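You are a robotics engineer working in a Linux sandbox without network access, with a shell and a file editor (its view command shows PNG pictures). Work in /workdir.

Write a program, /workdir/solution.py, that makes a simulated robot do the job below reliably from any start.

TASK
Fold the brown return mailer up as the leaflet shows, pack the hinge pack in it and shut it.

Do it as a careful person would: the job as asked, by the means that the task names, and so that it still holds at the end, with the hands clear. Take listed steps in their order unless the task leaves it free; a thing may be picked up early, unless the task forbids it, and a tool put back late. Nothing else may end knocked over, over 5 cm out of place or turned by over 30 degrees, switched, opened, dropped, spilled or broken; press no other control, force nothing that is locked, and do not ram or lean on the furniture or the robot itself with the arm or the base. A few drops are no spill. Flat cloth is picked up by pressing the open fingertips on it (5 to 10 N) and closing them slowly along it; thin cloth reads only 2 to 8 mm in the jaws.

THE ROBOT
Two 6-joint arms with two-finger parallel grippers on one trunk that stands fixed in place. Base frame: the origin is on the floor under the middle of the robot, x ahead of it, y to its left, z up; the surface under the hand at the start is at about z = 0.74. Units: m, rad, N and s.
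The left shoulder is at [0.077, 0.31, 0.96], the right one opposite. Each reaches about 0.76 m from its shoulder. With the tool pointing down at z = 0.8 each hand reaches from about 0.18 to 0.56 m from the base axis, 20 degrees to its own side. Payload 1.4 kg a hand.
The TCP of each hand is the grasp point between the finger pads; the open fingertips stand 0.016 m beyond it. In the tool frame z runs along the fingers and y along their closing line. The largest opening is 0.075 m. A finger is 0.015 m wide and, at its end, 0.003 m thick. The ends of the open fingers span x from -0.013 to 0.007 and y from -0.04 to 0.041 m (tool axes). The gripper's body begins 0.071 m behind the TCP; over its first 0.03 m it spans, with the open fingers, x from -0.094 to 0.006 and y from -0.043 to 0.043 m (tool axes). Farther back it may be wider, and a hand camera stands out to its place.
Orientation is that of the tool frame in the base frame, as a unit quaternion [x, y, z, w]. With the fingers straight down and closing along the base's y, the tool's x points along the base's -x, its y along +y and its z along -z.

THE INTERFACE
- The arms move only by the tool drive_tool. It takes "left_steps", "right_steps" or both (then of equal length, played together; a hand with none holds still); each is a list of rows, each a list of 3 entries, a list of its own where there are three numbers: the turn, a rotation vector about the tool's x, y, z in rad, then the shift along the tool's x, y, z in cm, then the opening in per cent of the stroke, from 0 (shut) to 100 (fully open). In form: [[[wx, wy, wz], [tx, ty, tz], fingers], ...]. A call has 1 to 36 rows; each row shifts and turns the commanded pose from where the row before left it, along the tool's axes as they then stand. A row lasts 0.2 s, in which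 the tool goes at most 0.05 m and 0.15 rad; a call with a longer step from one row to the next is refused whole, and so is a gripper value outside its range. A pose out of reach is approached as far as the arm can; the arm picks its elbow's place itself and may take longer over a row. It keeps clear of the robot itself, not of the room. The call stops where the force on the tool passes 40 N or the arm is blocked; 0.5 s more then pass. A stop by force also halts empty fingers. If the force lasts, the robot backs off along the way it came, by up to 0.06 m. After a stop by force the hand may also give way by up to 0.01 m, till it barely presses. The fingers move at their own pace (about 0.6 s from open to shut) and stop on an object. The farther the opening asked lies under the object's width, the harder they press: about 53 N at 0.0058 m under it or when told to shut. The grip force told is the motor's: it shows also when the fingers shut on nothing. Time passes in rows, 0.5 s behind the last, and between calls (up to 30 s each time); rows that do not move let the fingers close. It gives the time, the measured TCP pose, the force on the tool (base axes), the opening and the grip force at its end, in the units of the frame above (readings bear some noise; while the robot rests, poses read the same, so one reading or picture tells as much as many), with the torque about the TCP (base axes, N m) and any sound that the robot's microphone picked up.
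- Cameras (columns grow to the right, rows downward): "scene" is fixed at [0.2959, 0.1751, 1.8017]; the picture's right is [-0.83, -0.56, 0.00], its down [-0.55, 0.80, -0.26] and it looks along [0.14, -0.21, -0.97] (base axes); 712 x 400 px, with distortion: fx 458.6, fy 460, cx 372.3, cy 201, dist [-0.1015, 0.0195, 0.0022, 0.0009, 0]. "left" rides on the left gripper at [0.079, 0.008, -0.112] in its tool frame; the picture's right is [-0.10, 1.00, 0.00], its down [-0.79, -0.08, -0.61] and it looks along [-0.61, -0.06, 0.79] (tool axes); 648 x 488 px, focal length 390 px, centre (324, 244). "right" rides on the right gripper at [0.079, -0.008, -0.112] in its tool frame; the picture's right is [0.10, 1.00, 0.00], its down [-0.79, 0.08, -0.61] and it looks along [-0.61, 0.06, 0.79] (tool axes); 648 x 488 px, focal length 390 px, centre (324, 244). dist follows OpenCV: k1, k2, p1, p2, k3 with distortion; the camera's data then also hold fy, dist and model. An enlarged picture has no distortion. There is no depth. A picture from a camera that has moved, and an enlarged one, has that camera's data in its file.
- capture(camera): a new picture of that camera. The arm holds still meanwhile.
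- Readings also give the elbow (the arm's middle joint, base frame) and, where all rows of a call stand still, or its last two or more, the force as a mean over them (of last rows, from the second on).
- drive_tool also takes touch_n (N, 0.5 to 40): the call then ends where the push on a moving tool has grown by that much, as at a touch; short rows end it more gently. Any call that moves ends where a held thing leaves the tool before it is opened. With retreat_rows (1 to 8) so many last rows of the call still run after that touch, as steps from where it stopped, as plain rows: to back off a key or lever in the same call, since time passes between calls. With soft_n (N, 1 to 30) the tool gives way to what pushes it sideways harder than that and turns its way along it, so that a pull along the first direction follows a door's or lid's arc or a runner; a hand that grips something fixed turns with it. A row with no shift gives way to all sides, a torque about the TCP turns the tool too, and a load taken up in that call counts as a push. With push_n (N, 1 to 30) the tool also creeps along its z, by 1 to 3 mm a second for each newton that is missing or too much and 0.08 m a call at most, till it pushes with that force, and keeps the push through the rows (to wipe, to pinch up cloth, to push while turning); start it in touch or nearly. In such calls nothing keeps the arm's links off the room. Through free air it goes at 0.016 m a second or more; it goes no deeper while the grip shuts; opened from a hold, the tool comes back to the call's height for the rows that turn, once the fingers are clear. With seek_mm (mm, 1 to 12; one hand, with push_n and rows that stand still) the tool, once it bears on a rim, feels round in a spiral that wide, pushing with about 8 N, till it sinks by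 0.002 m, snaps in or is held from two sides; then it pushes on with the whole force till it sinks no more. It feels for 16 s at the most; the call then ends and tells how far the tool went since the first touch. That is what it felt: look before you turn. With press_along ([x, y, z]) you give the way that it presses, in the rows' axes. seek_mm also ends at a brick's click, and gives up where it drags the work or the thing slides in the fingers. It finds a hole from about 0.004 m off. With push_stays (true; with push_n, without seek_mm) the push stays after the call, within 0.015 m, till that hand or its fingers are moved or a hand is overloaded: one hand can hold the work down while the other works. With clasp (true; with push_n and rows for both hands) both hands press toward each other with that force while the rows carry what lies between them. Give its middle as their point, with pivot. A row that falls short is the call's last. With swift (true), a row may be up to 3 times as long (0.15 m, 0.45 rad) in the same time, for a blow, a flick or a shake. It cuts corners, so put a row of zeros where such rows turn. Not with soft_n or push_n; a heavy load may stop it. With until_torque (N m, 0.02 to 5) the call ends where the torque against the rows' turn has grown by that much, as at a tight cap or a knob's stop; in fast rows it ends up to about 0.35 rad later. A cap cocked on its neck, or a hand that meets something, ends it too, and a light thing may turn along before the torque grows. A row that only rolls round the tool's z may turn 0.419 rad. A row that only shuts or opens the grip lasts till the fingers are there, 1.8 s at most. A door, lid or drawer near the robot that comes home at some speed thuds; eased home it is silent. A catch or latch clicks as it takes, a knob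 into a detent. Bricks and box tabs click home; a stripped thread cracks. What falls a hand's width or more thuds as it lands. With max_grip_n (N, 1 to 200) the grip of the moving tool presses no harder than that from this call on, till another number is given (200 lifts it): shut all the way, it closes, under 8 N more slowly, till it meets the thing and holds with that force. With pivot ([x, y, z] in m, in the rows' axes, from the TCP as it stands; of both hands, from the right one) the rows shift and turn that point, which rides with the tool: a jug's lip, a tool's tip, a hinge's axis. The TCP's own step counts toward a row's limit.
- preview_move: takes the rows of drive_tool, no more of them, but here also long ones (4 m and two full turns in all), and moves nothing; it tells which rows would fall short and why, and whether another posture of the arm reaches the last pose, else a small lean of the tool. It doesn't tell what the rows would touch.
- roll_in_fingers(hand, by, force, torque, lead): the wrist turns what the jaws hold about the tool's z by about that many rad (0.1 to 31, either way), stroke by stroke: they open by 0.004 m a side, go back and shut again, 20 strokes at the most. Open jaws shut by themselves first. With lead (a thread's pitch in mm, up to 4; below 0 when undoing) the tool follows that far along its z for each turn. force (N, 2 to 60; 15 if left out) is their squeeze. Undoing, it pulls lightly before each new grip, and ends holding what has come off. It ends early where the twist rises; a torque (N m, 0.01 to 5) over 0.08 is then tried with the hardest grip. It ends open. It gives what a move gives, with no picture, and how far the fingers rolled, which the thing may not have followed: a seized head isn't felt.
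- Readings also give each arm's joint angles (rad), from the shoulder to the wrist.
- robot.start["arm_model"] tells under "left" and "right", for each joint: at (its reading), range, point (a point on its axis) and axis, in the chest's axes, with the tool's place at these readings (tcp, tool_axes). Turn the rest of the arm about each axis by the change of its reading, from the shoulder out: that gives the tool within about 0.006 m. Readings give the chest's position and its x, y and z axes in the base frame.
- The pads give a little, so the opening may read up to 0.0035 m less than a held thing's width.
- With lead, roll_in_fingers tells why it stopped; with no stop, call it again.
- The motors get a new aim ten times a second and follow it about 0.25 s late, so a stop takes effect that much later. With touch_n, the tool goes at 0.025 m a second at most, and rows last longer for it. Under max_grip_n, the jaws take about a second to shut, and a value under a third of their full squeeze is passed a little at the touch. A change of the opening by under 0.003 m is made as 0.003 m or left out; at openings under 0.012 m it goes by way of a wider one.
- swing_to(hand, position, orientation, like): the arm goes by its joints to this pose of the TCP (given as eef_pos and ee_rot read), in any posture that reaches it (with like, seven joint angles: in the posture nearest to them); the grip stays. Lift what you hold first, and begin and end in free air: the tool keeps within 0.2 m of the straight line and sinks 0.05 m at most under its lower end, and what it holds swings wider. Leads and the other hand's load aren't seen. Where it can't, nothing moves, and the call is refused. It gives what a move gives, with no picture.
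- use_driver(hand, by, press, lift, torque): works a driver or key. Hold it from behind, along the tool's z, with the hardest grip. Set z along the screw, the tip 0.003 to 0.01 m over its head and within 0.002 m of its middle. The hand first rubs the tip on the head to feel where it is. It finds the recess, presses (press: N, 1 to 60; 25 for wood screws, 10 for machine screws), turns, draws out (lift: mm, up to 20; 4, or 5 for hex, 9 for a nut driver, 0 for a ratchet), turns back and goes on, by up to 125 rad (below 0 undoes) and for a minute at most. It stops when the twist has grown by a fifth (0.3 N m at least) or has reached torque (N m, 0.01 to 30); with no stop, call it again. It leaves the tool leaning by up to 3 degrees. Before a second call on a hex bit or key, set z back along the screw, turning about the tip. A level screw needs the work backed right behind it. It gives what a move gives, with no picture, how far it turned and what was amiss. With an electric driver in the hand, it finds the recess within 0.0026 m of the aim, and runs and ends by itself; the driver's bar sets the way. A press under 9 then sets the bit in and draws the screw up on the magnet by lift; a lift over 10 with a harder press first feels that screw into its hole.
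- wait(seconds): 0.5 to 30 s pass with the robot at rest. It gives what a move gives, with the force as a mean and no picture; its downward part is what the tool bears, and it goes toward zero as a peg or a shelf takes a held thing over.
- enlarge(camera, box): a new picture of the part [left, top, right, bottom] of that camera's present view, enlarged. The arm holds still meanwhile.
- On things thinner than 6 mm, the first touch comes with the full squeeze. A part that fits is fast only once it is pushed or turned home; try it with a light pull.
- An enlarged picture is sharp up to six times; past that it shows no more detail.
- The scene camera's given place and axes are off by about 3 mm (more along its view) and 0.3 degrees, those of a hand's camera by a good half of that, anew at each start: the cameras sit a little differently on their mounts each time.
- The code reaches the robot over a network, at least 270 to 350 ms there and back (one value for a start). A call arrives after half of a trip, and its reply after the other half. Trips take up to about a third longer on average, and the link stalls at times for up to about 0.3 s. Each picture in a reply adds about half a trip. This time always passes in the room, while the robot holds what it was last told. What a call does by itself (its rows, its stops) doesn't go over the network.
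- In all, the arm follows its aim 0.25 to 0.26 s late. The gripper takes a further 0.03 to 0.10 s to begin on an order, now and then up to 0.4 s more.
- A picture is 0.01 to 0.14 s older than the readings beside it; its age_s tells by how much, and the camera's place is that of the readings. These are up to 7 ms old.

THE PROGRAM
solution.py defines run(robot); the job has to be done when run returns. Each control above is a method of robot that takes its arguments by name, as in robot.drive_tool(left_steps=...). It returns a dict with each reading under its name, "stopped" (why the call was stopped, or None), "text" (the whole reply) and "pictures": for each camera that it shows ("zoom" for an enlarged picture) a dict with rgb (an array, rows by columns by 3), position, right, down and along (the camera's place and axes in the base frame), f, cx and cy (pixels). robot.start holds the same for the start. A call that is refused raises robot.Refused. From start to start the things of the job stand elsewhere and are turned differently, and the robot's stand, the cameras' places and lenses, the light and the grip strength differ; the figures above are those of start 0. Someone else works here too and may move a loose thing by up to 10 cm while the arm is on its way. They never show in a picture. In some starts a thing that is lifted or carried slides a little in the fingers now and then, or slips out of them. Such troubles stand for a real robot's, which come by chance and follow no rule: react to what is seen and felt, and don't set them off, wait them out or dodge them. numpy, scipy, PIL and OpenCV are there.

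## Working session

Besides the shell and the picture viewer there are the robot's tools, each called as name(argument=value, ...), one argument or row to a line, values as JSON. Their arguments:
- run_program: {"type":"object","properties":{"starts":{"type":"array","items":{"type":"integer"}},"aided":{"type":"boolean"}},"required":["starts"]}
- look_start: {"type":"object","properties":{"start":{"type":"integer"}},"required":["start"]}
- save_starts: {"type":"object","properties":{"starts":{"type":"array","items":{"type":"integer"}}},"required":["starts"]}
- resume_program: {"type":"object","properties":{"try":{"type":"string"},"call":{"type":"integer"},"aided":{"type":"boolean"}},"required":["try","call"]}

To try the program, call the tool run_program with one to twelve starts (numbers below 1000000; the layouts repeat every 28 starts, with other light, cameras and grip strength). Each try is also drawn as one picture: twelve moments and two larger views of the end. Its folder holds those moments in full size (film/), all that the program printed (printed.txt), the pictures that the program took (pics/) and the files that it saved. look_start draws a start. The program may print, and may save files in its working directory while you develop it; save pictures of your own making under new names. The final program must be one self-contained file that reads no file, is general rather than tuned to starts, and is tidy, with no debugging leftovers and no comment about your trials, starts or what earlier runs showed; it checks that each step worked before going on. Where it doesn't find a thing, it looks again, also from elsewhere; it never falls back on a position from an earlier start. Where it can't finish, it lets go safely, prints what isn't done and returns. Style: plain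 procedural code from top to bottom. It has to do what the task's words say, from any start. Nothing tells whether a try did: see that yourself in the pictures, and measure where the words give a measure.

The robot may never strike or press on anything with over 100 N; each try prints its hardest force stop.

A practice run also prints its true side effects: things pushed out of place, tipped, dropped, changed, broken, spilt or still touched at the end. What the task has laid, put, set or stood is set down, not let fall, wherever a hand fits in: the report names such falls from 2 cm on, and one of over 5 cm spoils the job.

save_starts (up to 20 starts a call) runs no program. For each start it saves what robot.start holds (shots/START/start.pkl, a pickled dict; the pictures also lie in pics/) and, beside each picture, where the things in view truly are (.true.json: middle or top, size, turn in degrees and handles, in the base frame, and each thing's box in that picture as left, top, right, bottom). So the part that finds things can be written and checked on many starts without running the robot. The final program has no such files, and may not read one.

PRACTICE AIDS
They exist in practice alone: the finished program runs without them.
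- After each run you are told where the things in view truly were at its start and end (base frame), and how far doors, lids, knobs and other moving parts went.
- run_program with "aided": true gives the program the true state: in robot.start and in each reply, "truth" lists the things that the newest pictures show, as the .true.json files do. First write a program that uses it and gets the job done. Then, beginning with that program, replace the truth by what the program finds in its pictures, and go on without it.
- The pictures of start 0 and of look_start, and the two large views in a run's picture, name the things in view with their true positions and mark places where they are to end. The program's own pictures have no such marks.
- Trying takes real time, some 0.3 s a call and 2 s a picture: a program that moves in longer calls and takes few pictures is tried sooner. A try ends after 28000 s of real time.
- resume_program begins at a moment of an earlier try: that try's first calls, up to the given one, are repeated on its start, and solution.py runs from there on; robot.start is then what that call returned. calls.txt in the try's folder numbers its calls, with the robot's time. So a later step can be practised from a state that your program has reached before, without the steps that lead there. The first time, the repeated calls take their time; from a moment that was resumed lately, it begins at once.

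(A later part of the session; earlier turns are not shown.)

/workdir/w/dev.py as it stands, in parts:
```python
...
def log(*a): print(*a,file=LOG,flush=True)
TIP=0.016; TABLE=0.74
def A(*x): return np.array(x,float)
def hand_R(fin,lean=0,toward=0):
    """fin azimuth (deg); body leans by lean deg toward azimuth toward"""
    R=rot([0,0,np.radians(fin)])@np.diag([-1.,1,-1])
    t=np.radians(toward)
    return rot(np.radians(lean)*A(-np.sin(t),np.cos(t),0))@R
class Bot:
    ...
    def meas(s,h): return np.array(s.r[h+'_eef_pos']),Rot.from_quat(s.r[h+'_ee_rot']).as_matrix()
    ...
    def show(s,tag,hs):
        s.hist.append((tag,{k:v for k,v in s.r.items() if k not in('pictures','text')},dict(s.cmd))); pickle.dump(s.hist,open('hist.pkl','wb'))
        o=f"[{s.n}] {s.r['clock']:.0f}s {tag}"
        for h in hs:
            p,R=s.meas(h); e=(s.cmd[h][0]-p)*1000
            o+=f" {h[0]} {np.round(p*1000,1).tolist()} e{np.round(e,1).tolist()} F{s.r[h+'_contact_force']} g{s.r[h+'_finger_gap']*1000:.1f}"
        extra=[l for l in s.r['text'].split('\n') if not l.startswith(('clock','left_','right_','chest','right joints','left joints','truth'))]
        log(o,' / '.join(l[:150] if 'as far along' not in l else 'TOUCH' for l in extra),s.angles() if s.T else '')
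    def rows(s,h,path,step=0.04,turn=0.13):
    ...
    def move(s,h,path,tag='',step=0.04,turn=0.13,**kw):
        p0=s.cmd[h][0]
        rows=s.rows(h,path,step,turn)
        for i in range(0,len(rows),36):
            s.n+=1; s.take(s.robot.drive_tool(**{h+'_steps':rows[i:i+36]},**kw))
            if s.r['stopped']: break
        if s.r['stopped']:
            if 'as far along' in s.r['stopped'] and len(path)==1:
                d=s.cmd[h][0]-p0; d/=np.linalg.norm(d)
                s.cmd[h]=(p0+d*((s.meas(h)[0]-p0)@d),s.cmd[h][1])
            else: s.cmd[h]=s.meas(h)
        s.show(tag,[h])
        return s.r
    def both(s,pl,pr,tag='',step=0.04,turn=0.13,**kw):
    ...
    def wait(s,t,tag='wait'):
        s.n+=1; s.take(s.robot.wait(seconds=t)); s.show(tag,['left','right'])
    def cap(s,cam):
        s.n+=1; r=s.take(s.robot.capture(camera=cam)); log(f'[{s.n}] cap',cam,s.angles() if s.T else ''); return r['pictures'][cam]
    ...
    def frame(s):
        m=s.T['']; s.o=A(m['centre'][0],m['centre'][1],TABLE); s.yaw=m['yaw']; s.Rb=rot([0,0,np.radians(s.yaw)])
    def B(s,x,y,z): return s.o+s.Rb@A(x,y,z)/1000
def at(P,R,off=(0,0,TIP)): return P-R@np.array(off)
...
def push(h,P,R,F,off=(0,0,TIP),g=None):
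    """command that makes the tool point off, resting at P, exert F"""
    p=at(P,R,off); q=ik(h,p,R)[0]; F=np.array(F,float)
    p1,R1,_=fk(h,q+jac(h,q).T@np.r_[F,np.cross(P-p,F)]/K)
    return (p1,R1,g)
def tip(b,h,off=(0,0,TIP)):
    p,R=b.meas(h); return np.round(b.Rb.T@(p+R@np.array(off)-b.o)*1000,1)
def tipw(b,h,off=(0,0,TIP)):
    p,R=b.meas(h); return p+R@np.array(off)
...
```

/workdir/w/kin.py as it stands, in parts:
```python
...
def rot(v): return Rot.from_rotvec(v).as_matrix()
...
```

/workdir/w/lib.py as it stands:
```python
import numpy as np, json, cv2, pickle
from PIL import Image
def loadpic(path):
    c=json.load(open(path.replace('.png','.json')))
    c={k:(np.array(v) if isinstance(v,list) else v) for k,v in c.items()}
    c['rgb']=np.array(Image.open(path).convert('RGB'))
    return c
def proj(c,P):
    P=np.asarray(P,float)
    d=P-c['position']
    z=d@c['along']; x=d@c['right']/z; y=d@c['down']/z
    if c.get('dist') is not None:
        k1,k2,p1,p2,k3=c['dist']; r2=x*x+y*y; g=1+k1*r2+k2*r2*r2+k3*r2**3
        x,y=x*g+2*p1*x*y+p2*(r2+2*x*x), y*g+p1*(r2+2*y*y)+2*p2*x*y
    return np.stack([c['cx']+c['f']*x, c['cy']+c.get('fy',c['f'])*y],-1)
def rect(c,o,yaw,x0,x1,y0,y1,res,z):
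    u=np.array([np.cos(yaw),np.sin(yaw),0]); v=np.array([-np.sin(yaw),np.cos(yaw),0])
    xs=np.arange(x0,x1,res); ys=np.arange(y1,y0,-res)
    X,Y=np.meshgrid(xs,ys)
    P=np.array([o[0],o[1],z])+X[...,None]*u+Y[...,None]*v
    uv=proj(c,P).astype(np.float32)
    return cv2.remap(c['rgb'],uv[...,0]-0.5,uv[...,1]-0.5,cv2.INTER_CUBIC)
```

```bash
cd /workdir; w/L
```

```text
[1] 4s tilt r [307.8, -129.7, 780.1] e[-1.9, -2.7, -4.1] F[-1.1, -1.5, 3.0] g74.9   | [[0.395, -0.1, 0.741], -95.0, 0]
[2] 5s down r [307.0, -130.7, 757.7] e[-1.1, -1.7, -3.7] F[0.7, -1.0, 3.8] g74.9   | [[0.395, -0.1, 0.741], -95.0, 0]
[3] 7s press r [303.9, -129.2, 754.8] e[-39.6, -10.1, -24.8] F[2.3, -1.6, 15.7] g74.9   | [[0.395, -0.1, 0.741], -95.0, 0]
[ 36.9 -50.2   0.2] [  36.8 -125.1   -2.6]
[4] cap right  | [[0.395, -0.1, 0.741], -95.0, 0]
[5] 9s roll0 r [305.5, -129.0, 755.0] e[-40.1, -9.8, -24.6] F[3.6, 0.3, 15.6] g67.5   | [[0.393, -0.1, 0.741], -95.0, 0]
    [ 36.5 -52.2   0.4] [  36.5 -119.7   -2.4] 2.9 [-0.12, -0.09, -0.05]
[6] 10s roll3 r [306.2, -130.5, 755.6] e[-35.9, -6.0, -23.2] F[0.3, -0.6, 15.6] g65.9  FW=1.9 | [[0.393, -0.1, 0.741], -95.0, 0]
    [ 38.2 -52.6   0.1] [  38.  -118.5   -0.9] 8.7 [-0.12, -0.68, -0.04]
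[7] 12s roll8 r [308.2, -130.4, 757.8] e[-28.4, -2.6, -23.5] F[-1.5, -0.5, 15.1] g60.8  FW=0.8 | [[0.394, -0.1, 0.741], -95.0, 0]
    [ 37.9 -54.5  -0.1] [  37.7 -115.2    3.7] 0.0 [-0.09, -0.55, -0.07]
[8] 13s roll15 r [312.1, -130.7, 760.3] e[-17.5, 2.2, -25.8] F[-2.0, -1.0, 15.8] g57.7  FW=0.8 | [[0.393, -0.1, 0.741], -95.0, 0]
    [ 37.7 -54.1  -0.2] [  38.  -111.     9.2] 0.0 [-0.15, -0.49, -0.03]
[9] cap right FW=0.8 | [[0.393, -0.1, 0.741], -95.0, 0]
[10] 15s relax r [305.6, -131.7, 765.4] e[6.5, 1.0, -5.1] F[0.1, 1.8, 2.0] g74.5  FW=0.8 | [[0.393, -0.1, 0.742], -95.0, 0]
[11] 16s off r [310.0, -129.1, 827.1] e[2.1, -1.6, 3.2] F[-0.2, 0.1, -1.0] g74.5  FW=0.8 | [[0.393, -0.1, 0.741], -95.0, 0]
[12] 20s wait l [272.2, 448.9, 987.9] e[0.0, -0.1, 0.0] F[1.4, 0.4, -0.1] g74.9 r [309.9, -129.0, 827.0] e[2.2, -1.7, 3.3] F[0.2, 0.9, -1.2] g74.5  FW=0.8 | [[0.393, -0.1, 0.741], -95.0, 0]
[13] 24s tilt r [303.9, -203.8, 779.8] e[-0.4, -1.8, -3.8] F[-0.5, 0.6, 1.9] g74.5  FW=0.8 | [[0.393, -0.1, 0.741], -95.0, 0]
[14] 25s down r [305.0, -203.3, 758.8] e[-1.5, -2.3, -4.8] F[-0.1, -0.3, 3.8] g74.5   | [[0.393, -0.1, 0.742], -95.0, 0]
[15] 27s press r [305.0, -203.5, 757.9] e[-8.2, -16.9, -14.6] F[1.2, 0.8, 10.5] g74.5   | [[0.393, -0.1, 0.742], -95.0, 0]
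[ 72.4 -78.7   4.1] [147.3 -78.3  -0.3]
[16] cap right  | [[0.393, -0.1, 0.742], -95.0, 0]
[17] 29s roll0 r [305.3, -202.4, 757.7] e[-8.1, -18.0, -14.1] F[0.3, -0.4, 11.3] g66.7   | [[0.393, -0.101, 0.742], -94.0, 0]
    [ 75.3 -78.5   3.9] [141.9 -78.2  -0.5] 0.9 [0.43, -0.05, 0.08]
[18] 30s roll3 r [304.9, -200.8, 758.9] e[-6.5, -17.8, -13.2] F[1.1, 0.5, 10.8] g64.0   | [[0.393, -0.102, 0.742], -94.0, 0]
    [ 75.7 -78.8   3.8] [139.6 -79.    2. ] 0.4 [0.45, -0.09, 0.09]
[19] 31s roll8 r [304.6, -198.4, 760.7] e[-3.9, -16.0, -12.5] F[-2.7, -0.1, 10.4] g60.8   | [[0.393, -0.102, 0.742], -94.0, 0]
    [ 76.1 -79.3   3.3] [136.9 -79.6   6.2] 0.2 [0.34, 0.01, 0.07]
[20] 32s roll15 r [304.5, -194.8, 762.8] e[0.2, -12.2, -12.9] F[-1.6, 0.0, 6.9] g57.7   | [[0.393, -0.103, 0.742], -94.0, 0]
    [ 76.2 -79.7   2.5] [133.2 -80.1  11.5] 0.0 [0.32, 0.0, 0.06]
[21] cap right  | [[0.393, -0.103, 0.742], -94.0, 0]
[22] 34s relax r [303.0, -198.8, 766.0] e[1.5, 4.0, -3.2] F[0.7, -1.4, 2.2] g74.9   | [[0.393, -0.102, 0.742], -94.0, 0]
[23] 35s off r [303.9, -196.9, 830.0] e[0.6, 2.1, 2.8] F[0.4, -0.8, -1.6] g74.9   | [[0.393, -0.102, 0.742], -94.0, 0]
[24] 39s wait l [272.3, 448.9, 987.9] e[-0.1, -0.1, 0.0] F[-0.1, -1.0, 0.0] g74.9 r [304.0, -196.6, 830.1] e[0.5, 1.8, 2.7] F[1.8, 0.1, -1.1] g74.9   | [[0.393, -0.102, 0.742], -94.0, 0]
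[25] 41s tilt r [305.9, -213.1, 777.3] e[-1.0, -2.0, -1.3] F[-0.7, 0.6, 1.4] g74.9   | [[0.393, -0.102, 0.742], -94.0, 0]
[26] 42s down r [306.7, -212.5, 758.8] e[-1.8, -2.6, -4.8] F[-0.3, -1.0, 4.4] g74.9   | [[0.393, -0.102, 0.742], -94.0, 0]
[27] 44s press r [306.2, -213.3, 757.6] e[-6.8, -15.7, -14.5] F[-1.5, -0.3, 11.5] g74.9   | [[0.393, -0.102, 0.742], -94.0, 0]
[ 78.8 -78.6   3.7] [153.7 -78.8  -0.4]
[28] cap right  | [[0.393, -0.102, 0.742], -94.0, 0]
[29] 46s roll0 r [307.1, -212.6, 757.9] e[-7.5, -16.3, -14.5] F[1.1, 1.2, 10.2] g67.1   | [[0.392, -0.104, 0.742], -94.0, 0]
    [ 81.9 -77.8   3.9] [148.9 -78.   -0. ] 0.5 [0.36, 0.02, -0.01]
[30] 48s roll3 r [306.8, -210.3, 758.9] e[-6.1, -16.9, -13.5] F[-1.0, 1.3, 9.8] g64.0   | [[0.392, -0.104, 0.742], -94.0, 0]
    [ 81.6 -78.4   3.7] [145.6 -78.4   2.1] 0.1 [0.4, 0.06, 0.02]
[31] 49s roll8 r [306.9, -207.9, 760.1] e[-4.0, -15.1, -12.2] F[-1.5, 0.7, 10.8] g61.2   | [[0.392, -0.104, 0.742], -94.0, 0]
    [ 81.9 -78.3   2.5] [143.  -78.7   5.7] 0.0 [0.37, -0.05, 0.01]
[32] 51s roll15 r [306.7, -204.3, 762.4] e[-0.1, -11.6, -12.8] F[-1.6, -0.3, 9.8] g58.1   | [[0.392, -0.105, 0.742], -94.0, 0]
    [ 81.9 -78.8   2. ] [139.3 -79.3  11.2] 0.0 [0.3, -0.01, 0.03]
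[33] cap right  | [[0.392, -0.105, 0.742], -94.0, 0]
[34] 53s relax r [305.3, -208.3, 766.0] e[1.4, 4.0, -3.6] F[1.8, -1.0, 2.5] g74.9   | [[0.392, -0.104, 0.742], -94.0, 0]
[35] 54s off r [303.3, -205.8, 831.9] e[3.4, 1.5, 0.5] F[1.5, -0.2, -2.2] g74.9   | [[0.392, -0.104, 0.742], -94.0, 0]
[36] 58s wait l [272.3, 448.9, 987.9] e[-0.1, -0.1, 0.0] F[0.1, -1.3, 0.4] g74.9 r [303.5, -205.8, 831.8] e[3.2, 1.5, 0.6] F[0.7, -0.8, -1.4] g74.9   | [[0.392, -0.104, 0.742], -94.0, 0]
[37] 79s wait l [272.3, 448.9, 987.9] e[-0.1, -0.1, 0.0] F[-0.5, -0.9, -0.1] g74.9 r [303.7, -205.4, 832.2] e[3.0, 1.1, 0.2] F[0.2, 0.0, -0.7] g74.9   | [[0.392, -0.104, 0.742], -94.0, 0]
```

```bash
cd /workdir; cat > w/edge.py <<'E'
import sys; sys.path.insert(0,'/workdir/w')
from lib import *
import glob
for s in sys.argv[1:]:
    f=sorted(glob.glob(f'/workdir/shots/{s}/**/*scene.png',recursive=True))[0]; c=loadpic(f)
    im=rect(c,(0,0),-np.pi/2,-0.15,0.4,0.1,0.4,0.001,0.74).astype(float)
    g=np.abs(cv2.Sobel(cv2.GaussianBlur(im,(0,0),1.5),cv2.CV_64F,0,1)).sum(2)
    p=np.median(g,1); pk=[i for i in range(2,len(p)-2) if p[i]==p[max(0,i-6):i+7].max() and p[i]>12]
    print(s,np.round(c['position'],2),[(round(0.4-i*0.001,3),int(p[i])) for i in pk])
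E
python3 w/edge.py $(seq 0 27)
cat > solution.py <<'E'
import sys; sys.path.insert(0,'/workdir/w')
from dev import *
def run(robot):
    b=Bot(robot); b.frame(); h='right'; ez=A(0,0,1); XE=0.302
    b.move(h,[(A(0.36,-0.15,0.86),hand_R(30),0)],'above')
    for i in range(4):
        b.frame(); d=A(XE+0.107-0.040-b.o[0],0,0)
        if abs(d[0])<0.006: break
        R=hand_R(30,10,210); P=b.B(0,0,3)
        b.move(h,[(at(P+ez*0.03,R),R,0),(at(P-ez*0.002,R),R,0)],'down',step=0.02)
        b.move(h,[push(h,P,R,-ez*5),push(h,P+d,R,-ez*5+np.sign(d)*3)],'drag',step=0.012)
        p,R=b.meas(h); b.move(h,[(p,R,0),(p+ez*0.03,R,0)],'up')
    b.frame(); R=hand_R(b.yaw+180); P=b.B(25,-96,3)
    b.move(h,[(at(P+ez*0.03,R),R,0),(at(P+ez*0.003,R),R,0)],'over',step=0.02)
    for dz in (2,6,10,15,22):
        b.move(h,[(at(P-ez*dz/1000,R),R,0)],f'lever{dz}',step=0.004); log(tip(b,h),[ (n,b.now[n]['centre'][2]) for n in ('lid','tuck flap','left inner wall') if n in b.now])
    b.cap(h)
    b.move(h,[(at(P+ez*0.004,R),R,0),(at(P+ez*0.05,R),R,0)],'up',step=0.01)
    b.frame(); ex,ey,ez=b.Rb.T
    Rl=hand_R(-60,30,120); Pl=b.B(-55,10,3)
    b.move('left',[(at(A(0.36,0.15,0.85),Rl),Rl,0),(at(Pl+ez*0.03,Rl),Rl,0),(at(Pl-ez*0.002,Rl),Rl,0)],'hold')
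    b.move('left',[push('left',tipw(b,'left'),Rl,-ez*10)],'hold')
    R0=hand_R(b.yaw+180); s=np.sign(R0[:,1]@ey); g=0.04
    def pose(al,th,g,deep=20):
        a=np.radians(al); R=rot(ex*np.radians(th))@R0
        E=b.B(60,-54-53*np.cos(a),53*np.sin(a))
        return (at(E,R,(0,-s*g/2,TIP-deep/1000)),R,g/0.00075)
    p,R,G=pose(0,40,g,14)
    b.move(h,[(p-R[:,2]*0.05-R[:,1]*s*0.012,R,G),(p-R[:,1]*s*0.012,R,G)],'under',step=0.02); b.cap(h)
    for al in (0,10,20,30,45,60):
        b.move(h,[pose(al,40-al*0.45,g,14+al/6)],f'lift{al}',step=0.008); log(tip(b,h,(0,-s*g/2,TIP)),b.r[h+'_moment'])
    b.cap(h)
    for al in (45,30,15,0):
        b.move(h,[pose(al,40-al*0.45,g,14+al/6)],f'back{al}',step=0.008)
    b.wait(3); b.wait(20)
E
```

```text
0 [0.3  0.18 1.8 ] [(0.347, 19), (0.335, 13), (0.287, 20), (0.219, 85), (0.191, 25), (0.157, 169), (0.148, 67)]
1 [0.42 0.12 1.82] [(0.358, 12), (0.333, 13), (0.315, 15), (0.305, 13), (0.25, 233), (0.23, 20), (0.149, 454), (0.132, 155)]
2 [ 0.25 -0.01  1.88] [(0.251, 12), (0.208, 77), (0.196, 129), (0.168, 15), (0.153, 114)]
3 [0.27 0.29 1.84] [(0.37, 12), (0.35, 12), (0.326, 16), (0.305, 12), (0.216, 44), (0.205, 99), (0.188, 18), (0.16, 330)]
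4 [0.35 0.31 1.86] [(0.366, 13), (0.356, 15), (0.303, 76), (0.277, 27), (0.261, 12), (0.246, 13), (0.216, 13), (0.205, 14), (0.194, 13), (0.181, 15), (0.158, 547), (0.146, 132)]
5 [ 0.41 -0.22  1.77] []
6 [0.34 0.02 1.85] [(0.395, 12), (0.382, 12), (0.348, 13), (0.328, 12), (0.275, 13), (0.266, 12), (0.247, 15), (0.216, 97), (0.202, 123), (0.155, 314), (0.144, 83)]
7 [ 0.49 -0.37  1.84] [(0.395, 13), (0.324, 13), (0.304, 382), (0.273, 19), (0.265, 19), (0.254, 17), (0.15, 237), (0.126, 156)]
8 [0.3  0.16 1.79] [(0.285, 14), (0.256, 12), (0.222, 51), (0.2, 17), (0.192, 19), (0.184, 18), (0.16, 288)]
9 [0.41 0.13 1.83] [(0.393, 16), (0.373, 13), (0.351, 12), (0.343, 13), (0.326, 14), (0.317, 14), (0.309, 14), (0.298, 12), (0.28, 13), (0.266, 13), (0.248, 47), (0.233, 18), (0.188, 13), (0.167, 13), (0.149, 71), (0.132, 78)]
10 [0.01 0.47 1.69] [(0.396, 13), (0.386, 14), (0.347, 12), (0.339, 12), (0.318, 12), (0.307, 13), (0.287, 12), (0.277, 12), (0.242, 13), (0.216, 55), (0.195, 19), (0.182, 309)]
11 [0.24 0.15 1.88] [(0.213, 44), (0.202, 68), (0.186, 14), (0.16, 301)]
12 [0.41 0.26 1.84] [(0.37, 13), (0.361, 12), (0.325, 13), (0.303, 117), (0.24, 13), (0.229, 13), (0.216, 12), (0.153, 479), (0.137, 124)]
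13 [ 0.49 -1.11  1.66] [(0.251, 207), (0.143, 321), (0.115, 71)]
14 [0.25 0.3  1.83] [(0.213, 41), (0.2, 91), (0.169, 16), (0.158, 379)]
15 [ 0.22 -0.15  1.83] [(0.396, 13), (0.346, 13), (0.334, 13), (0.289, 14), (0.276, 13), (0.266, 12), (0.252, 15), (0.244, 13), (0.213, 63), (0.2, 117), (0.183, 13), (0.172, 17), (0.153, 46)]
16 [0.54 0.42 1.8 ] [(0.387, 12), (0.375, 12), (0.364, 13), (0.351, 12), (0.341, 13), (0.315, 15), (0.296, 253), (0.265, 12), (0.138, 323), (0.111, 86)]
17 [0.02 0.   2.19] [(0.306, 13), (0.209, 74), (0.197, 289), (0.171, 89)]
18 [0.28 0.24 1.85] [(0.344, 12), (0.32, 12), (0.303, 14), (0.251, 135), (0.217, 15), (0.197, 14), (0.187, 16), (0.175, 14), (0.156, 447)]
19 [0.27 0.4  1.81] [(0.397, 13), (0.346, 17), (0.337, 20), (0.325, 16), (0.254, 12), (0.215, 72), (0.201, 90), (0.186, 17), (0.174, 15), (0.159, 448)]
20 [0.39 0.45 1.77] [(0.385, 12), (0.366, 12), (0.353, 12), (0.341, 13), (0.307, 12), (0.273, 15), (0.252, 203), (0.226, 13), (0.218, 12), (0.152, 417), (0.136, 89)]
21 [0.33 0.33 1.81] [(0.335, 12), (0.215, 59), (0.201, 258), (0.173, 14), (0.154, 632), (0.143, 93)]
22 [ 0.37 -0.28  1.89] [(0.363, 26), (0.309, 21), (0.253, 636), (0.232, 25), (0.217, 24), (0.156, 53), (0.142, 189)]
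23 [0.25 0.05 1.81] [(0.241, 12), (0.207, 111), (0.194, 162), (0.176, 20), (0.152, 165)]
24 [0.29 0.37 2.15] [(0.345, 22), (0.336, 15), (0.293, 15), (0.279, 15), (0.238, 14), (0.202, 50), (0.189, 74), (0.173, 24), (0.148, 398)]
25 [0.21 0.11 1.87] [(0.387, 13), (0.368, 17), (0.356, 12), (0.304, 223), (0.164, 118)]
26 [ 0.44 -0.07  1.73] [(0.39, 25), (0.342, 13), (0.251, 12), (0.219, 18), (0.202, 43), (0.149, 138), (0.128, 138)]
27 [0.34 0.15 1.8 ] [(0.391, 12), (0.38, 14), (0.366, 14), (0.359, 14), (0.352, 14), (0.343, 14), (0.31, 14), (0.301, 16), (0.288, 12), (0.248, 274), (0.222, 17), (0.208, 20), (0.187, 15), (0.175, 14), (0.166, 13), (0.151, 391), (0.139, 91)]
```

run_program(
  starts=[4],
  aided=true,
)

```text
start 4: the program ran to its end; ended at 82 s after 38 calls; force stops 0; side effects: none; picture: runs/017_start4/film.png
truly, at the start (base frame, m): brown return mailer middle [0.474, -0.082, 0.741], turned -94.0 degrees; hinge pack middle [0.659, 0.146, 0.753], turned -92.0 degrees; brown return mailer inside top [0.478, -0.082, 0.743], turned -94.0 degrees; brown return mailer right front ear middle [0.386, -0.189, 0.741], turned to -0.0 degrees (shut 90.0, open 0.0); brown return mailer front wall middle [0.394, -0.076, 0.741], turned to 0.0 degrees (shut 90.0, open 0.0); brown return mailer right outer wall middle [0.465, -0.202, 0.741], turned to -0.0 degrees (shut 90.0, open 0.0); brown return mailer right wall top middle [0.462, -0.232, 0.741], turned to 0.0 degrees (shut 90.0, open 0.0); brown return mailer left front ear middle [0.404, 0.037, 0.741], turned to -0.0 degrees (shut 90.0, open 0.0); brown return mailer right inner wall middle [0.46, -0.261, 0.741], turned to 0.0 degrees (shut 90.0, open 0.0); brown return mailer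 left outer wall middle [0.483, 0.037, 0.741], turned to -0.0 degrees (shut 90.0, open 0.0); brown return mailer right back ear middle [0.544, -0.201, 0.741], turned to 0.0 degrees (shut 90.0, open 0.0); brown return mailer back wall middle [0.554, -0.088, 0.741], turned to -0.0 degrees (shut 90.0, open 0.0); brown return mailer left wall top middle [0.485, 0.067, 0.741], turned to 0.0 degrees (shut 90.0, open 0.0); brown return mailer left inner wall middle [0.487, 0.096, 0.741], turned to 0.0 degrees (shut 90.0, open 0.0); brown return mailer left back ear middle [0.561, 0.025, 0.741], turned to 0.0 degrees (shut 90.0, open 0.0); brown return mailer right lid wing middle [0.626, -0.195, 0.741], turned to 0.0 degrees (shut 90.0, open 0.0)
truly, at the end (base frame, m): brown return mailer middle [0.368, -0.083, 0.742], turned -91.0 degrees; hinge pack middle [0.659, 0.146, 0.753], turned -92.0 degrees; brown return mailer inside top [0.372, -0.083, 0.743], turned -91.0 degrees; brown return mailer left wall top middle [0.37, 0.067, 0.742], turned to 0.0 degrees (shut 90.0, open 0.0); brown return mailer left inner wall middle [0.371, 0.096, 0.742], turned to 0.0 degrees (shut 90.0, open 0.0); brown return mailer left outer wall middle [0.37, 0.037, 0.742], turned to -0.0 degrees (shut 90.0, open 0.0); brown return mailer front wall middle [0.288, -0.082, 0.741], turned to -1.4 degrees (shut 90.0, open 0.0); brown return mailer right front ear middle [0.287, -0.195, 0.741], turned to 0.1 degrees (shut 90.0, open 0.0); brown return mailer left front ear middle [0.291, 0.032, 0.741], turned to 0.1 degrees (shut 90.0, open 0.0); brown return mailer left back ear middle [0.449, 0.029, 0.742], turned to 0.1 degrees (shut 90.0, open 0.0); brown return mailer right outer wall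 middle [0.366, -0.203, 0.742], turned to -0.0 degrees (shut 90.0, open 0.0); brown return mailer right wall top middle [0.365, -0.233, 0.742], turned to 0.0 degrees (shut 90.0, open 0.0); brown return mailer right inner wall middle [0.365, -0.262, 0.742], turned to -0.0 degrees (shut 90.0, open 0.0); brown return mailer back wall middle [0.449, -0.084, 0.742], turned to 0.2 degrees (shut 90.0, open 0.0); brown return mailer right back ear middle [0.445, -0.198, 0.742], turned to 0.0 degrees (shut 90.0, open 0.0); brown return mailer left lid wing middle [0.53, 0.016, 0.742], turned to 0.1 degrees (shut 90.0, open 0.0)
truly, parts that move: brown return mailer right front ear turns from 90 (shut) to 0 (open) degrees: -0 at the start, -0 to 0.1 on the way, 0.1 at the end; brown return mailer front wall turns from 90 (shut) to 0 (open) degrees: 0 at the start, -2.4 to 0.2 on the way, -1.4 at the end; brown return mailer right outer wall turns from 90 (shut) to 0 (open) degrees: -0 at the start, -0 to 0.1 on the way, -0 at the end; brown return mailer right wall top turns from 90 (shut) to 0 (open) degrees: 0 at the start, 0 to 0 on the way, 0 at the end; brown return mailer left front ear turns from 90 (shut) to 0 (open) degrees: -0 at the start, -0 to 0.1 on the way, 0.1 at the end; brown return mailer right inner wall turns from 90 (shut) to 0 (open) degrees: 0 at the start, 0 to 0 on the way, -0 at the end; brown return mailer left outer wall turns from 90 (shut) to 0 (open) degrees: -0 at the start, -0 to -0 on the way, -0 at the end; brown return mailer right back ear turns from 90 (shut) to 0 (open) degrees: 0 at the start, 0 to 0 on the way, 0 at the end
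```

```bash
cd /workdir; w/L
```

```text
[1] 2s above r [360.1, -147.6, 862.4] e[-0.1, -2.4, -2.4] F[0.7, 0.1, 1.0] g0.0   | [[0.474, -0.082, 0.741], -94.0, 0]
[2] 5s down r [475.0, -83.6, 762.2] e[-3.4, 0.2, -5.4] F[-0.4, -1.5, 1.3] g0.0   | [[0.474, -0.082, 0.741], -94.0, 0]
[3] 8s drag r [368.3, -82.7, 759.5] e[-32.8, -12.4, -13.8] F[6.3, 1.5, 4.4] g0.0   | [[0.413, -0.082, 0.741], -94.0, 0]
[4] 9s up r [366.6, -87.3, 785.3] e[1.7, 4.6, 4.2] F[3.7, 2.5, -3.4] g0.0   | [[0.413, -0.082, 0.742], -94.0, 0]
[5] 11s down r [411.6, -80.8, 760.4] e[-1.0, -2.6, -3.6] F[2.2, 1.6, 1.8] g0.0   | [[0.413, -0.082, 0.742], -94.0, 0]
[6] 14s drag r [368.4, -82.3, 759.3] e[-32.9, -12.8, -13.6] F[1.8, -1.1, 6.2] g0.0   | [[0.39, -0.083, 0.742], -94.0, 0]
[7] 15s up r [365.8, -84.8, 787.7] e[2.6, 2.5, 1.6] F[4.2, 1.3, -1.9] g0.0   | [[0.389, -0.083, 0.742], -94.0, 0]
[8] 16s down r [387.4, -83.1, 759.8] e[-0.8, -1.3, -3.0] F[-2.7, -1.7, 0.8] g0.0   | [[0.388, -0.083, 0.741], -94.0, 0]
[9] 18s drag r [366.6, -83.7, 759.5] e[-31.1, -12.4, -13.7] F[6.3, 0.9, 4.0] g0.0   | [[0.378, -0.085, 0.741], -94.0, 0]
[10] 20s up r [365.1, -86.8, 786.0] e[1.5, 3.1, 3.5] F[-1.3, -1.1, -2.4] g0.0   | [[0.378, -0.085, 0.741], -94.0, 0]
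[11] 21s down r [375.8, -84.8, 760.1] e[-0.2, -1.6, -3.3] F[-1.5, 0.0, 0.6] g0.0   | [[0.378, -0.085, 0.741], -94.0, 0]
[12] 23s drag r [365.4, -85.4, 759.5] e[-30.0, -12.6, -13.7] F[5.7, 1.6, 3.8] g0.0   | [[0.375, -0.086, 0.741], -94.0, 0]
[13] 25s up r [363.9, -88.7, 785.6] e[1.5, 3.3, 3.9] F[3.5, 3.6, -2.7] g0.0   | [[0.374, -0.086, 0.741], -94.0, 0]
[14] 27s over r [278.8, -104.9, 763.0] e[-2.3, 0.7, -1.0] F[-0.1, 0.5, 4.1] g0.0   | [[0.374, -0.086, 0.741], -94.0, 0]
[15] 29s lever2 r [278.8, -104.5, 758.7] e[-2.3, 0.3, -1.7] F[-0.2, 0.2, 2.3] g0.0  FW=-0.5 | [[0.374, -0.086, 0.742], -94.0, 0]
[ 25.  -93.6   2.7] [('lid', 0.742), ('left inner wall', 0.742)]
[16] 30s lever6 r [278.6, -104.9, 757.5] e[-2.1, 0.7, -4.5] F[-0.7, -0.4, 4.0] g0.0  FW=-2.3 | [[0.374, -0.086, 0.743], -94.0, 1]
[ 25.4 -93.8   1.5] [('lid', 0.746), ('left inner wall', 0.744)]
[17] 31s lever10 r [278.5, -104.4, 755.1] e[-2.0, 0.2, -6.1] F[0.9, 0.2, 3.1] g0.0  FW=-2.4 | [[0.373, -0.086, 0.753], -94.0, 8]
[ 24.9 -94.   -0.9] [('lid', 0.775), ('left inner wall', 0.755)]
[18] 32s lever15 r [279.2, -104.4, 749.7] e[-2.7, 0.2, -5.7] F[0.4, -0.1, 3.7] g0.0  FW=-2.4 | [[0.366, -0.086, 0.773], -93.0, 25]
[ 24.9 -93.2  -6.3] [('lid', 0.841), ('left inner wall', 0.779)]
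[19] 34s lever22 r [277.7, -105.7, 740.1] e[-1.2, 1.5, -3.1] F[2.1, 2.4, 0.4] g0.0  FW=-2.4 | [[0.348, -0.083, 0.789], -91.0, 44]
[ 26.4 -94.6 -15.9] [('lid', 0.9), ('left inner wall', 0.792)]
[20] cap right FW=-2.3 | [[0.348, -0.083, 0.789], -91.0, 44]
[21] 37s up r [274.0, -106.4, 805.1] e[2.5, 2.2, 3.9] F[0.4, -0.5, -0.9] g0.0  FW=-1.4 lid=0.4 | [[0.368, -0.083, 0.742], -91.0, 0]
[22] 41s hold l [371.5, 11.6, 801.7] e[3.5, -32.9, -46.8] F[-1.2, 2.2, 0.6] g0.0 left hand out of reach, approached as far as the arm can: row 15 (row 15: the arm would meet the other arm; short by 0.034 m and 0.0 rad) FW=-1.4 lid
[23] 42s hold l [335.7, 72.7, 811.0] e[4.6, -30.9, -42.9] F[-1.7, 0.4, -0.3] g0.0  FW=-1.4 | [[0.368, -0.083, 0.742], -91.0, 0]
[24] 44s under r [242.6, -132.4, 789.7] e[22.2, -8.8, -43.0] F[2.8, 4.0, -3.5] g40.0 right hand out of reach, approached as far as the arm can: row 5 (row 5: the arm would meet the robot's body; short by 0.004 m and 0.052 rad) FW=
[25] cap right FW=-1.4 | [[0.368, -0.083, 0.742], -91.0, 0]
[26] 46s lift0 r [251.3, -134.7, 794.1] e[22.7, -6.7, -39.7] F[0.2, 0.4, -0.9] g40.0  FW=-1.4 | [[0.368, -0.083, 0.742], -91.0, 0]
[  53.7 -125.    30.2] [0.0, -0.05, -0.01]
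[27] 47s lift10 r [255.6, -134.9, 801.0] e[21.3, -6.5, -39.9] F[-2.4, -3.9, 0.7] g40.0  FW=-1.4 | [[0.368, -0.083, 0.742], -91.0, 0]
[  53.7 -122.4   37.8] [0.02, -0.1, -0.03]
[28] 48s lift20 r [261.5, -134.7, 806.7] e[19.5, -6.8, -39.4] F[-1.1, 1.6, -2.2] g40.0  FW=-1.4 | [[0.368, -0.083, 0.742], -91.0, 0]
[  53.4 -118.3   44.5] [0.03, -0.07, -0.06]
[29] 49s lift30 r [268.2, -134.9, 812.0] e[18.1, -6.7, -39.3] F[-2.1, -2.3, -0.2] g40.0  FW=-1.4 | [[0.368, -0.083, 0.742], -91.0, 0]
[  53.4 -113.3   50.8] [0.02, -0.05, -0.05]
[30] 50s lift45 r [279.6, -135.3, 817.6] e[16.6, -6.5, -38.5] F[-2.3, -0.9, 0.6] g40.0  FW=-1.4 | [[0.368, -0.083, 0.742], -91.0, 0]
[  53.5 -104.2   58.2] [0.04, -0.06, -0.04]
[31] 52s lift60 r [291.2, -135.7, 819.9] e[16.5, -6.3, -37.3] F[-2.7, -1.2, 0.2] g40.0  FW=-1.4 | [[0.368, -0.083, 0.742], -91.0, 0]
[ 53.7 -94.7  62.6] [0.02, -0.05, -0.03]
[32] cap right FW=-1.4 | [[0.368, -0.083, 0.742], -91.0, 0]
[33] 53s back45 r [280.1, -134.4, 816.6] e[16.1, -7.4, -37.5] F[4.1, 3.1, -1.6] g40.0  FW=-1.4 | [[0.368, -0.083, 0.742], -91.0, 0]
[34] 55s back30 r [269.9, -134.4, 811.8] e[16.4, -7.2, -39.1] F[2.3, 1.3, -0.3] g40.0  FW=-1.4 | [[0.368, -0.083, 0.742], -91.0, 0]
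[35] 56s back15 r [261.0, -133.8, 805.0] e[17.8, -7.7, -40.7] F[3.4, 4.6, -2.0] g40.0  FW=-1.4 | [[0.368, -0.083, 0.742], -91.0, 0]
[36] 57s back0 r [253.8, -132.8, 797.4] e[20.2, -8.6, -43.0] F[1.6, 0.7, 2.9] g40.0  FW=-1.4 | [[0.368, -0.083, 0.742], -91.0, 0]
[37] 61s wait l [335.7, 73.4, 811.2] e[4.6, -31.6, -43.1] F[0.4, -0.6, -0.2] g0.0 r [253.7, -132.9, 797.4] e[20.3, -8.5, -43.0] F[0.4, -1.4, 1.2] g40.0  FW=-1.4 | [[0.368, -0.083, 0.742], -91.0, 0]
[38] 82s wait l [335.6, 73.8, 811.2] e[4.7, -32.0, -43.1] F[1.1, -0.7, 0.1] g0.0 r [253.2, -133.6, 796.5] e[20.8, -7.8, -42.1] F[-0.6, -1.0, 0.0] g40.0  FW=-1.4 | [[0.368, -0.083, 0.742], -91.0, 0]
```

```bash
cd /workdir; python3 - <<'E'
import re
s=open('w/dev.py').read()
s=s.replace("""            else: s.cmd[h]=s.meas(h)
        s.show(tag,[h])""","""            else: s.cmd[h]=s.meas(h)
        if 'out of reach' in s.r['text']: s.cmd[h]=s.meas(h)
        s.show(tag,[h])""")
s+='''
def preview(b,paths):
    """paths: {hand:[(p,R),...]} one row each"""
    kw={}
    for h,path in paths.items():
        p0,R0=b.cmd[h]; rows=[]
        for p1,R1 in path:
            rows.append([Rot.from_matrix(R0.T@R1).as_rotvec().tolist(),(R0.T@(p1-p0)*100).tolist(),float(b.g[h])]); p0,R0=p1,R1
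        kw[h+'_steps']=rows
    try: return b.robot.preview_move(**kw)['text']
    except Exception as e: return 'REFUSED '+str(e)
'''
open('w/dev.py','w').write(s)
E
cat > solution.py <<'E'
import sys; sys.path.insert(0,'/workdir/w')
from dev import *
def run(robot):
    b=Bot(robot); b.frame(); ez=A(0,0,1); XE=0.304
    b.move('right',[(A(0.34,-0.15,0.86),hand_R(90),0)],'above')
    for fin,lean in ((90,0),(90,15),(90,30),(90,45),(0,0),(45,30),(120,30)):
        R=hand_R(fin,lean,0); xs=np.arange(0.26,0.15,-0.005)
        t=preview(b,{'right':[(at(A(x,-0.03,0.738),R),R) for x in xs]}); log(fin,lean,t[:330].replace('\n',' '))
    ex,ey,ez=b.Rb.T
    Rp=hand_R(90,20,0); P=b.B(199,-25,3)
    b.move('right',[(at(P+ez*0.04,Rp),Rp,0),(at(P+ez*0.004,Rp),Rp,0)],'over',step=0.02)
    h='left'; R0=hand_R(0); s=np.sign(R0[:,1]@ey); yaw=b.yaw
    R0=hand_R(b.yaw+180); s=np.sign(R0[:,1]@ey)
    Rl=lambda th: rot(ex*np.radians(th))@R0
    g=0.06; low=(0,-s*g/2,TIP); R=Rl(60); X=-30
    b.move(h,[(A(0.36,0.2,0.88),Rl(30),80),(at(b.B(X,-125,40),R,low),R,80)],'near')
    b.move(h,[(at(b.B(X,-120,4),R,low),R,80)],'down',step=0.015); b.cap(h)
    b.move('right',[(at(P-ez*0.018,Rp),Rp,0)],'lever',step=0.004); b.cap(h); b.cap('scene')
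    b.move(h,[(at(b.B(X,-80,6),R,low),R,80)],'in',step=0.015); b.cap(h)
    b.move('right',[(at(P+ez*0.004,Rp),Rp,0)],'unlever',step=0.004)
    b.move('right',[(at(P+ez*0.06,Rp),Rp,0),(A(0.3,-0.3,0.9),hand_R(45),0)],'away'); b.cap(h)
    def pose(al,g=0.003,deep=27,dz=0,G=0):
        a=np.radians(al); R=Rl(90-al); r=53-deep
        return (at(b.B(X,-54-r*np.cos(a),r*np.sin(a)+dz),R,(0,-s*g/2,TIP)),R,G)
    b.move(h,[pose(30,g,G=g/0.00075,dz=3) for g in (0.05,0.04,0.03,0.02,0.01)]+[pose(30,dz=3)]*4,'pinch'); b.cap(h)
    b.o=A(0.38,0.0,0.74)
    b.move(h,[pose(30,dz=5)],'carry',step=0.02)
    for top in (45,70,90,110,130):
        b.move(h,[pose(a,dz=-4) for a in np.linspace(top-20,top,4)],f'fold{top}',turn=0.1); log(b.r[h+'_moment']); b.cap(h)
        now=b.T['front wall']['now']
        b.move(h,[pose(top-12,0.03,G=0.06/0.00075)]*4,'open'); b.cap(h); b.wait(5)
        rest=b.T['front wall']['now']
        b.move(h,[pose(rest)]*5,'regrip')
    b.move(h,[pose(rest,0.03,G=80)]*3,'open'); b.wait(30); b.wait(30); b.cap('scene')
E
```

```text
(no output)
```

run_program(
  starts=[7],
  aided=true,
)

```text
start 7: the program ran to its end; ended at 176 s after 57 calls; force stops 2, the hardest at 49 N; side effects: none; picture: runs/018_start7/film.png
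truly, at the start (base frame, m): brown return mailer middle [0.491, -0.164, 0.741], turned -172.0 degrees; hinge pack middle [0.663, 0.141, 0.753], turned -90.0 degrees; brown return mailer inside top [0.491, -0.168, 0.743], turned -172.0 degrees; brown return mailer right outer wall middle [0.372, -0.179, 0.741], turned to -0.0 degrees (shut 90.0, open 0.0); brown return mailer right wall top middle [0.342, -0.183, 0.741], turned to -0.0 degrees (shut 90.0, open 0.0); brown return mailer right inner wall middle [0.313, -0.187, 0.741], turned to -0.0 degrees (shut 90.0, open 0.0); brown return mailer right back ear middle [0.389, -0.257, 0.741], turned to 0.0 degrees (shut 90.0, open 0.0); brown return mailer right front ear middle [0.368, -0.1, 0.741], turned to -0.0 degrees (shut 90.0, open 0.0); brown return mailer back wall middle [0.501, -0.244, 0.741], turned to -0.0 degrees (shut 90.0, open 0.0); brown return mailer right lid wing middle [0.411, -0.336, 0.741], turned to 0.0 degrees (shut 90.0, open 0.0); brown return mailer front wall middle [0.48, -0.084, 0.741], turned to 0.0 degrees (shut 90.0, open 0.0); brown return mailer lid middle [0.511, -0.322, 0.741], turned to -0.0 degrees (shut 90.0, open 0.0); brown return mailer left outer wall middle [0.61, -0.148, 0.741], turned to -0.0 degrees (shut 90.0, open 0.0); brown return mailer left back ear middle [0.613, -0.227, 0.741], turned to 0.0 degrees (shut 90.0, open 0.0); brown return mailer tuck flap middle [0.521, -0.396, 0.741], turned to -0.0 degrees (shut 90.0, open 0.0); brown return mailer left front ear middle [0.593, -0.07, 0.741], turned to -0.0 degrees (shut 90.0, open 0.0)
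truly, at the end (base frame, m): brown return mailer middle [0.49, -0.164, 0.742], turned -172.0 degrees; hinge pack middle [0.663, 0.141, 0.753], turned -90.0 degrees; brown return mailer inside top [0.491, -0.168, 0.743], turned -172.0 degrees; brown return mailer right back ear middle [0.388, -0.257, 0.742], turned to -0.0 degrees (shut 90.0, open 0.0); brown return mailer right inner wall middle [0.313, -0.187, 0.742], turned to -0.4 degrees (shut 90.0, open 0.0); brown return mailer right lid wing middle [0.411, -0.336, 0.742], turned to -0.0 degrees (shut 90.0, open 0.0); brown return mailer right wall top middle [0.342, -0.183, 0.742], turned to -0.4 degrees (shut 90.0, open 0.0); brown return mailer right front ear middle [0.367, -0.1, 0.742], turned to -0.0 degrees (shut 90.0, open 0.0); brown return mailer front wall middle [0.48, -0.084, 0.742], turned to 0.1 degrees (shut 90.0, open 0.0); brown return mailer right outer wall middle [0.371, -0.179, 0.742], turned to 0.3 degrees (shut 90.0, open 0.0); brown return mailer back wall middle [0.501, -0.244, 0.742], turned to -0.0 degrees (shut 90.0, open 0.0); brown return mailer lid middle [0.511, -0.322, 0.742], turned to -0.0 degrees (shut 90.0, open 0.0); brown return mailer left front ear middle [0.592, -0.07, 0.742], turned to 0.4 degrees (shut 90.0, open 0.0); brown return mailer tuck flap middle [0.521, -0.396, 0.742], turned to -0.0 degrees (shut 90.0, open 0.0); brown return mailer left outer wall middle [0.609, -0.148, 0.742], turned to 0.2 degrees (shut 90.0, open 0.0); brown return mailer left lid wing middle [0.612, -0.309, 0.742], turned to -0.0 degrees (shut 90.0, open 0.0)
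truly, parts that move: brown return mailer right outer wall turns from 90 (shut) to 0 (open) degrees: -0 at the start, -0.7 to 0.3 on the way, 0.3 at the end; brown return mailer right wall top turns from 90 (shut) to 0 (open) degrees: -0 at the start, -3.5 to -0 on the way, -0.4 at the end; brown return mailer right inner wall turns from 90 (shut) to 0 (open) degrees: -0 at the start, -3.8 to -0 on the way, -0.4 at the end; brown return mailer right back ear turns from 90 (shut) to 0 (open) degrees: 0 at the start, 0 to 0 on the way, -0 at the end; brown return mailer right front ear turns from 90 (shut) to 0 (open) degrees: -0 at the start, -0 to -0 on the way, -0 at the end; brown return mailer back wall turns from 90 (shut) to 0 (open) degrees: -0 at the start, -0 to -0 on the way, -0 at the end; brown return mailer right lid wing turns from 90 (shut) to 0 (open) degrees: 0 at the start, 0 to 0 on the way, -0 at the end; brown return mailer front wall turns from 90 (shut) to 0 (open) degrees: 0 at the start, 0 to 0.1 on the way, 0.1 at the end
```

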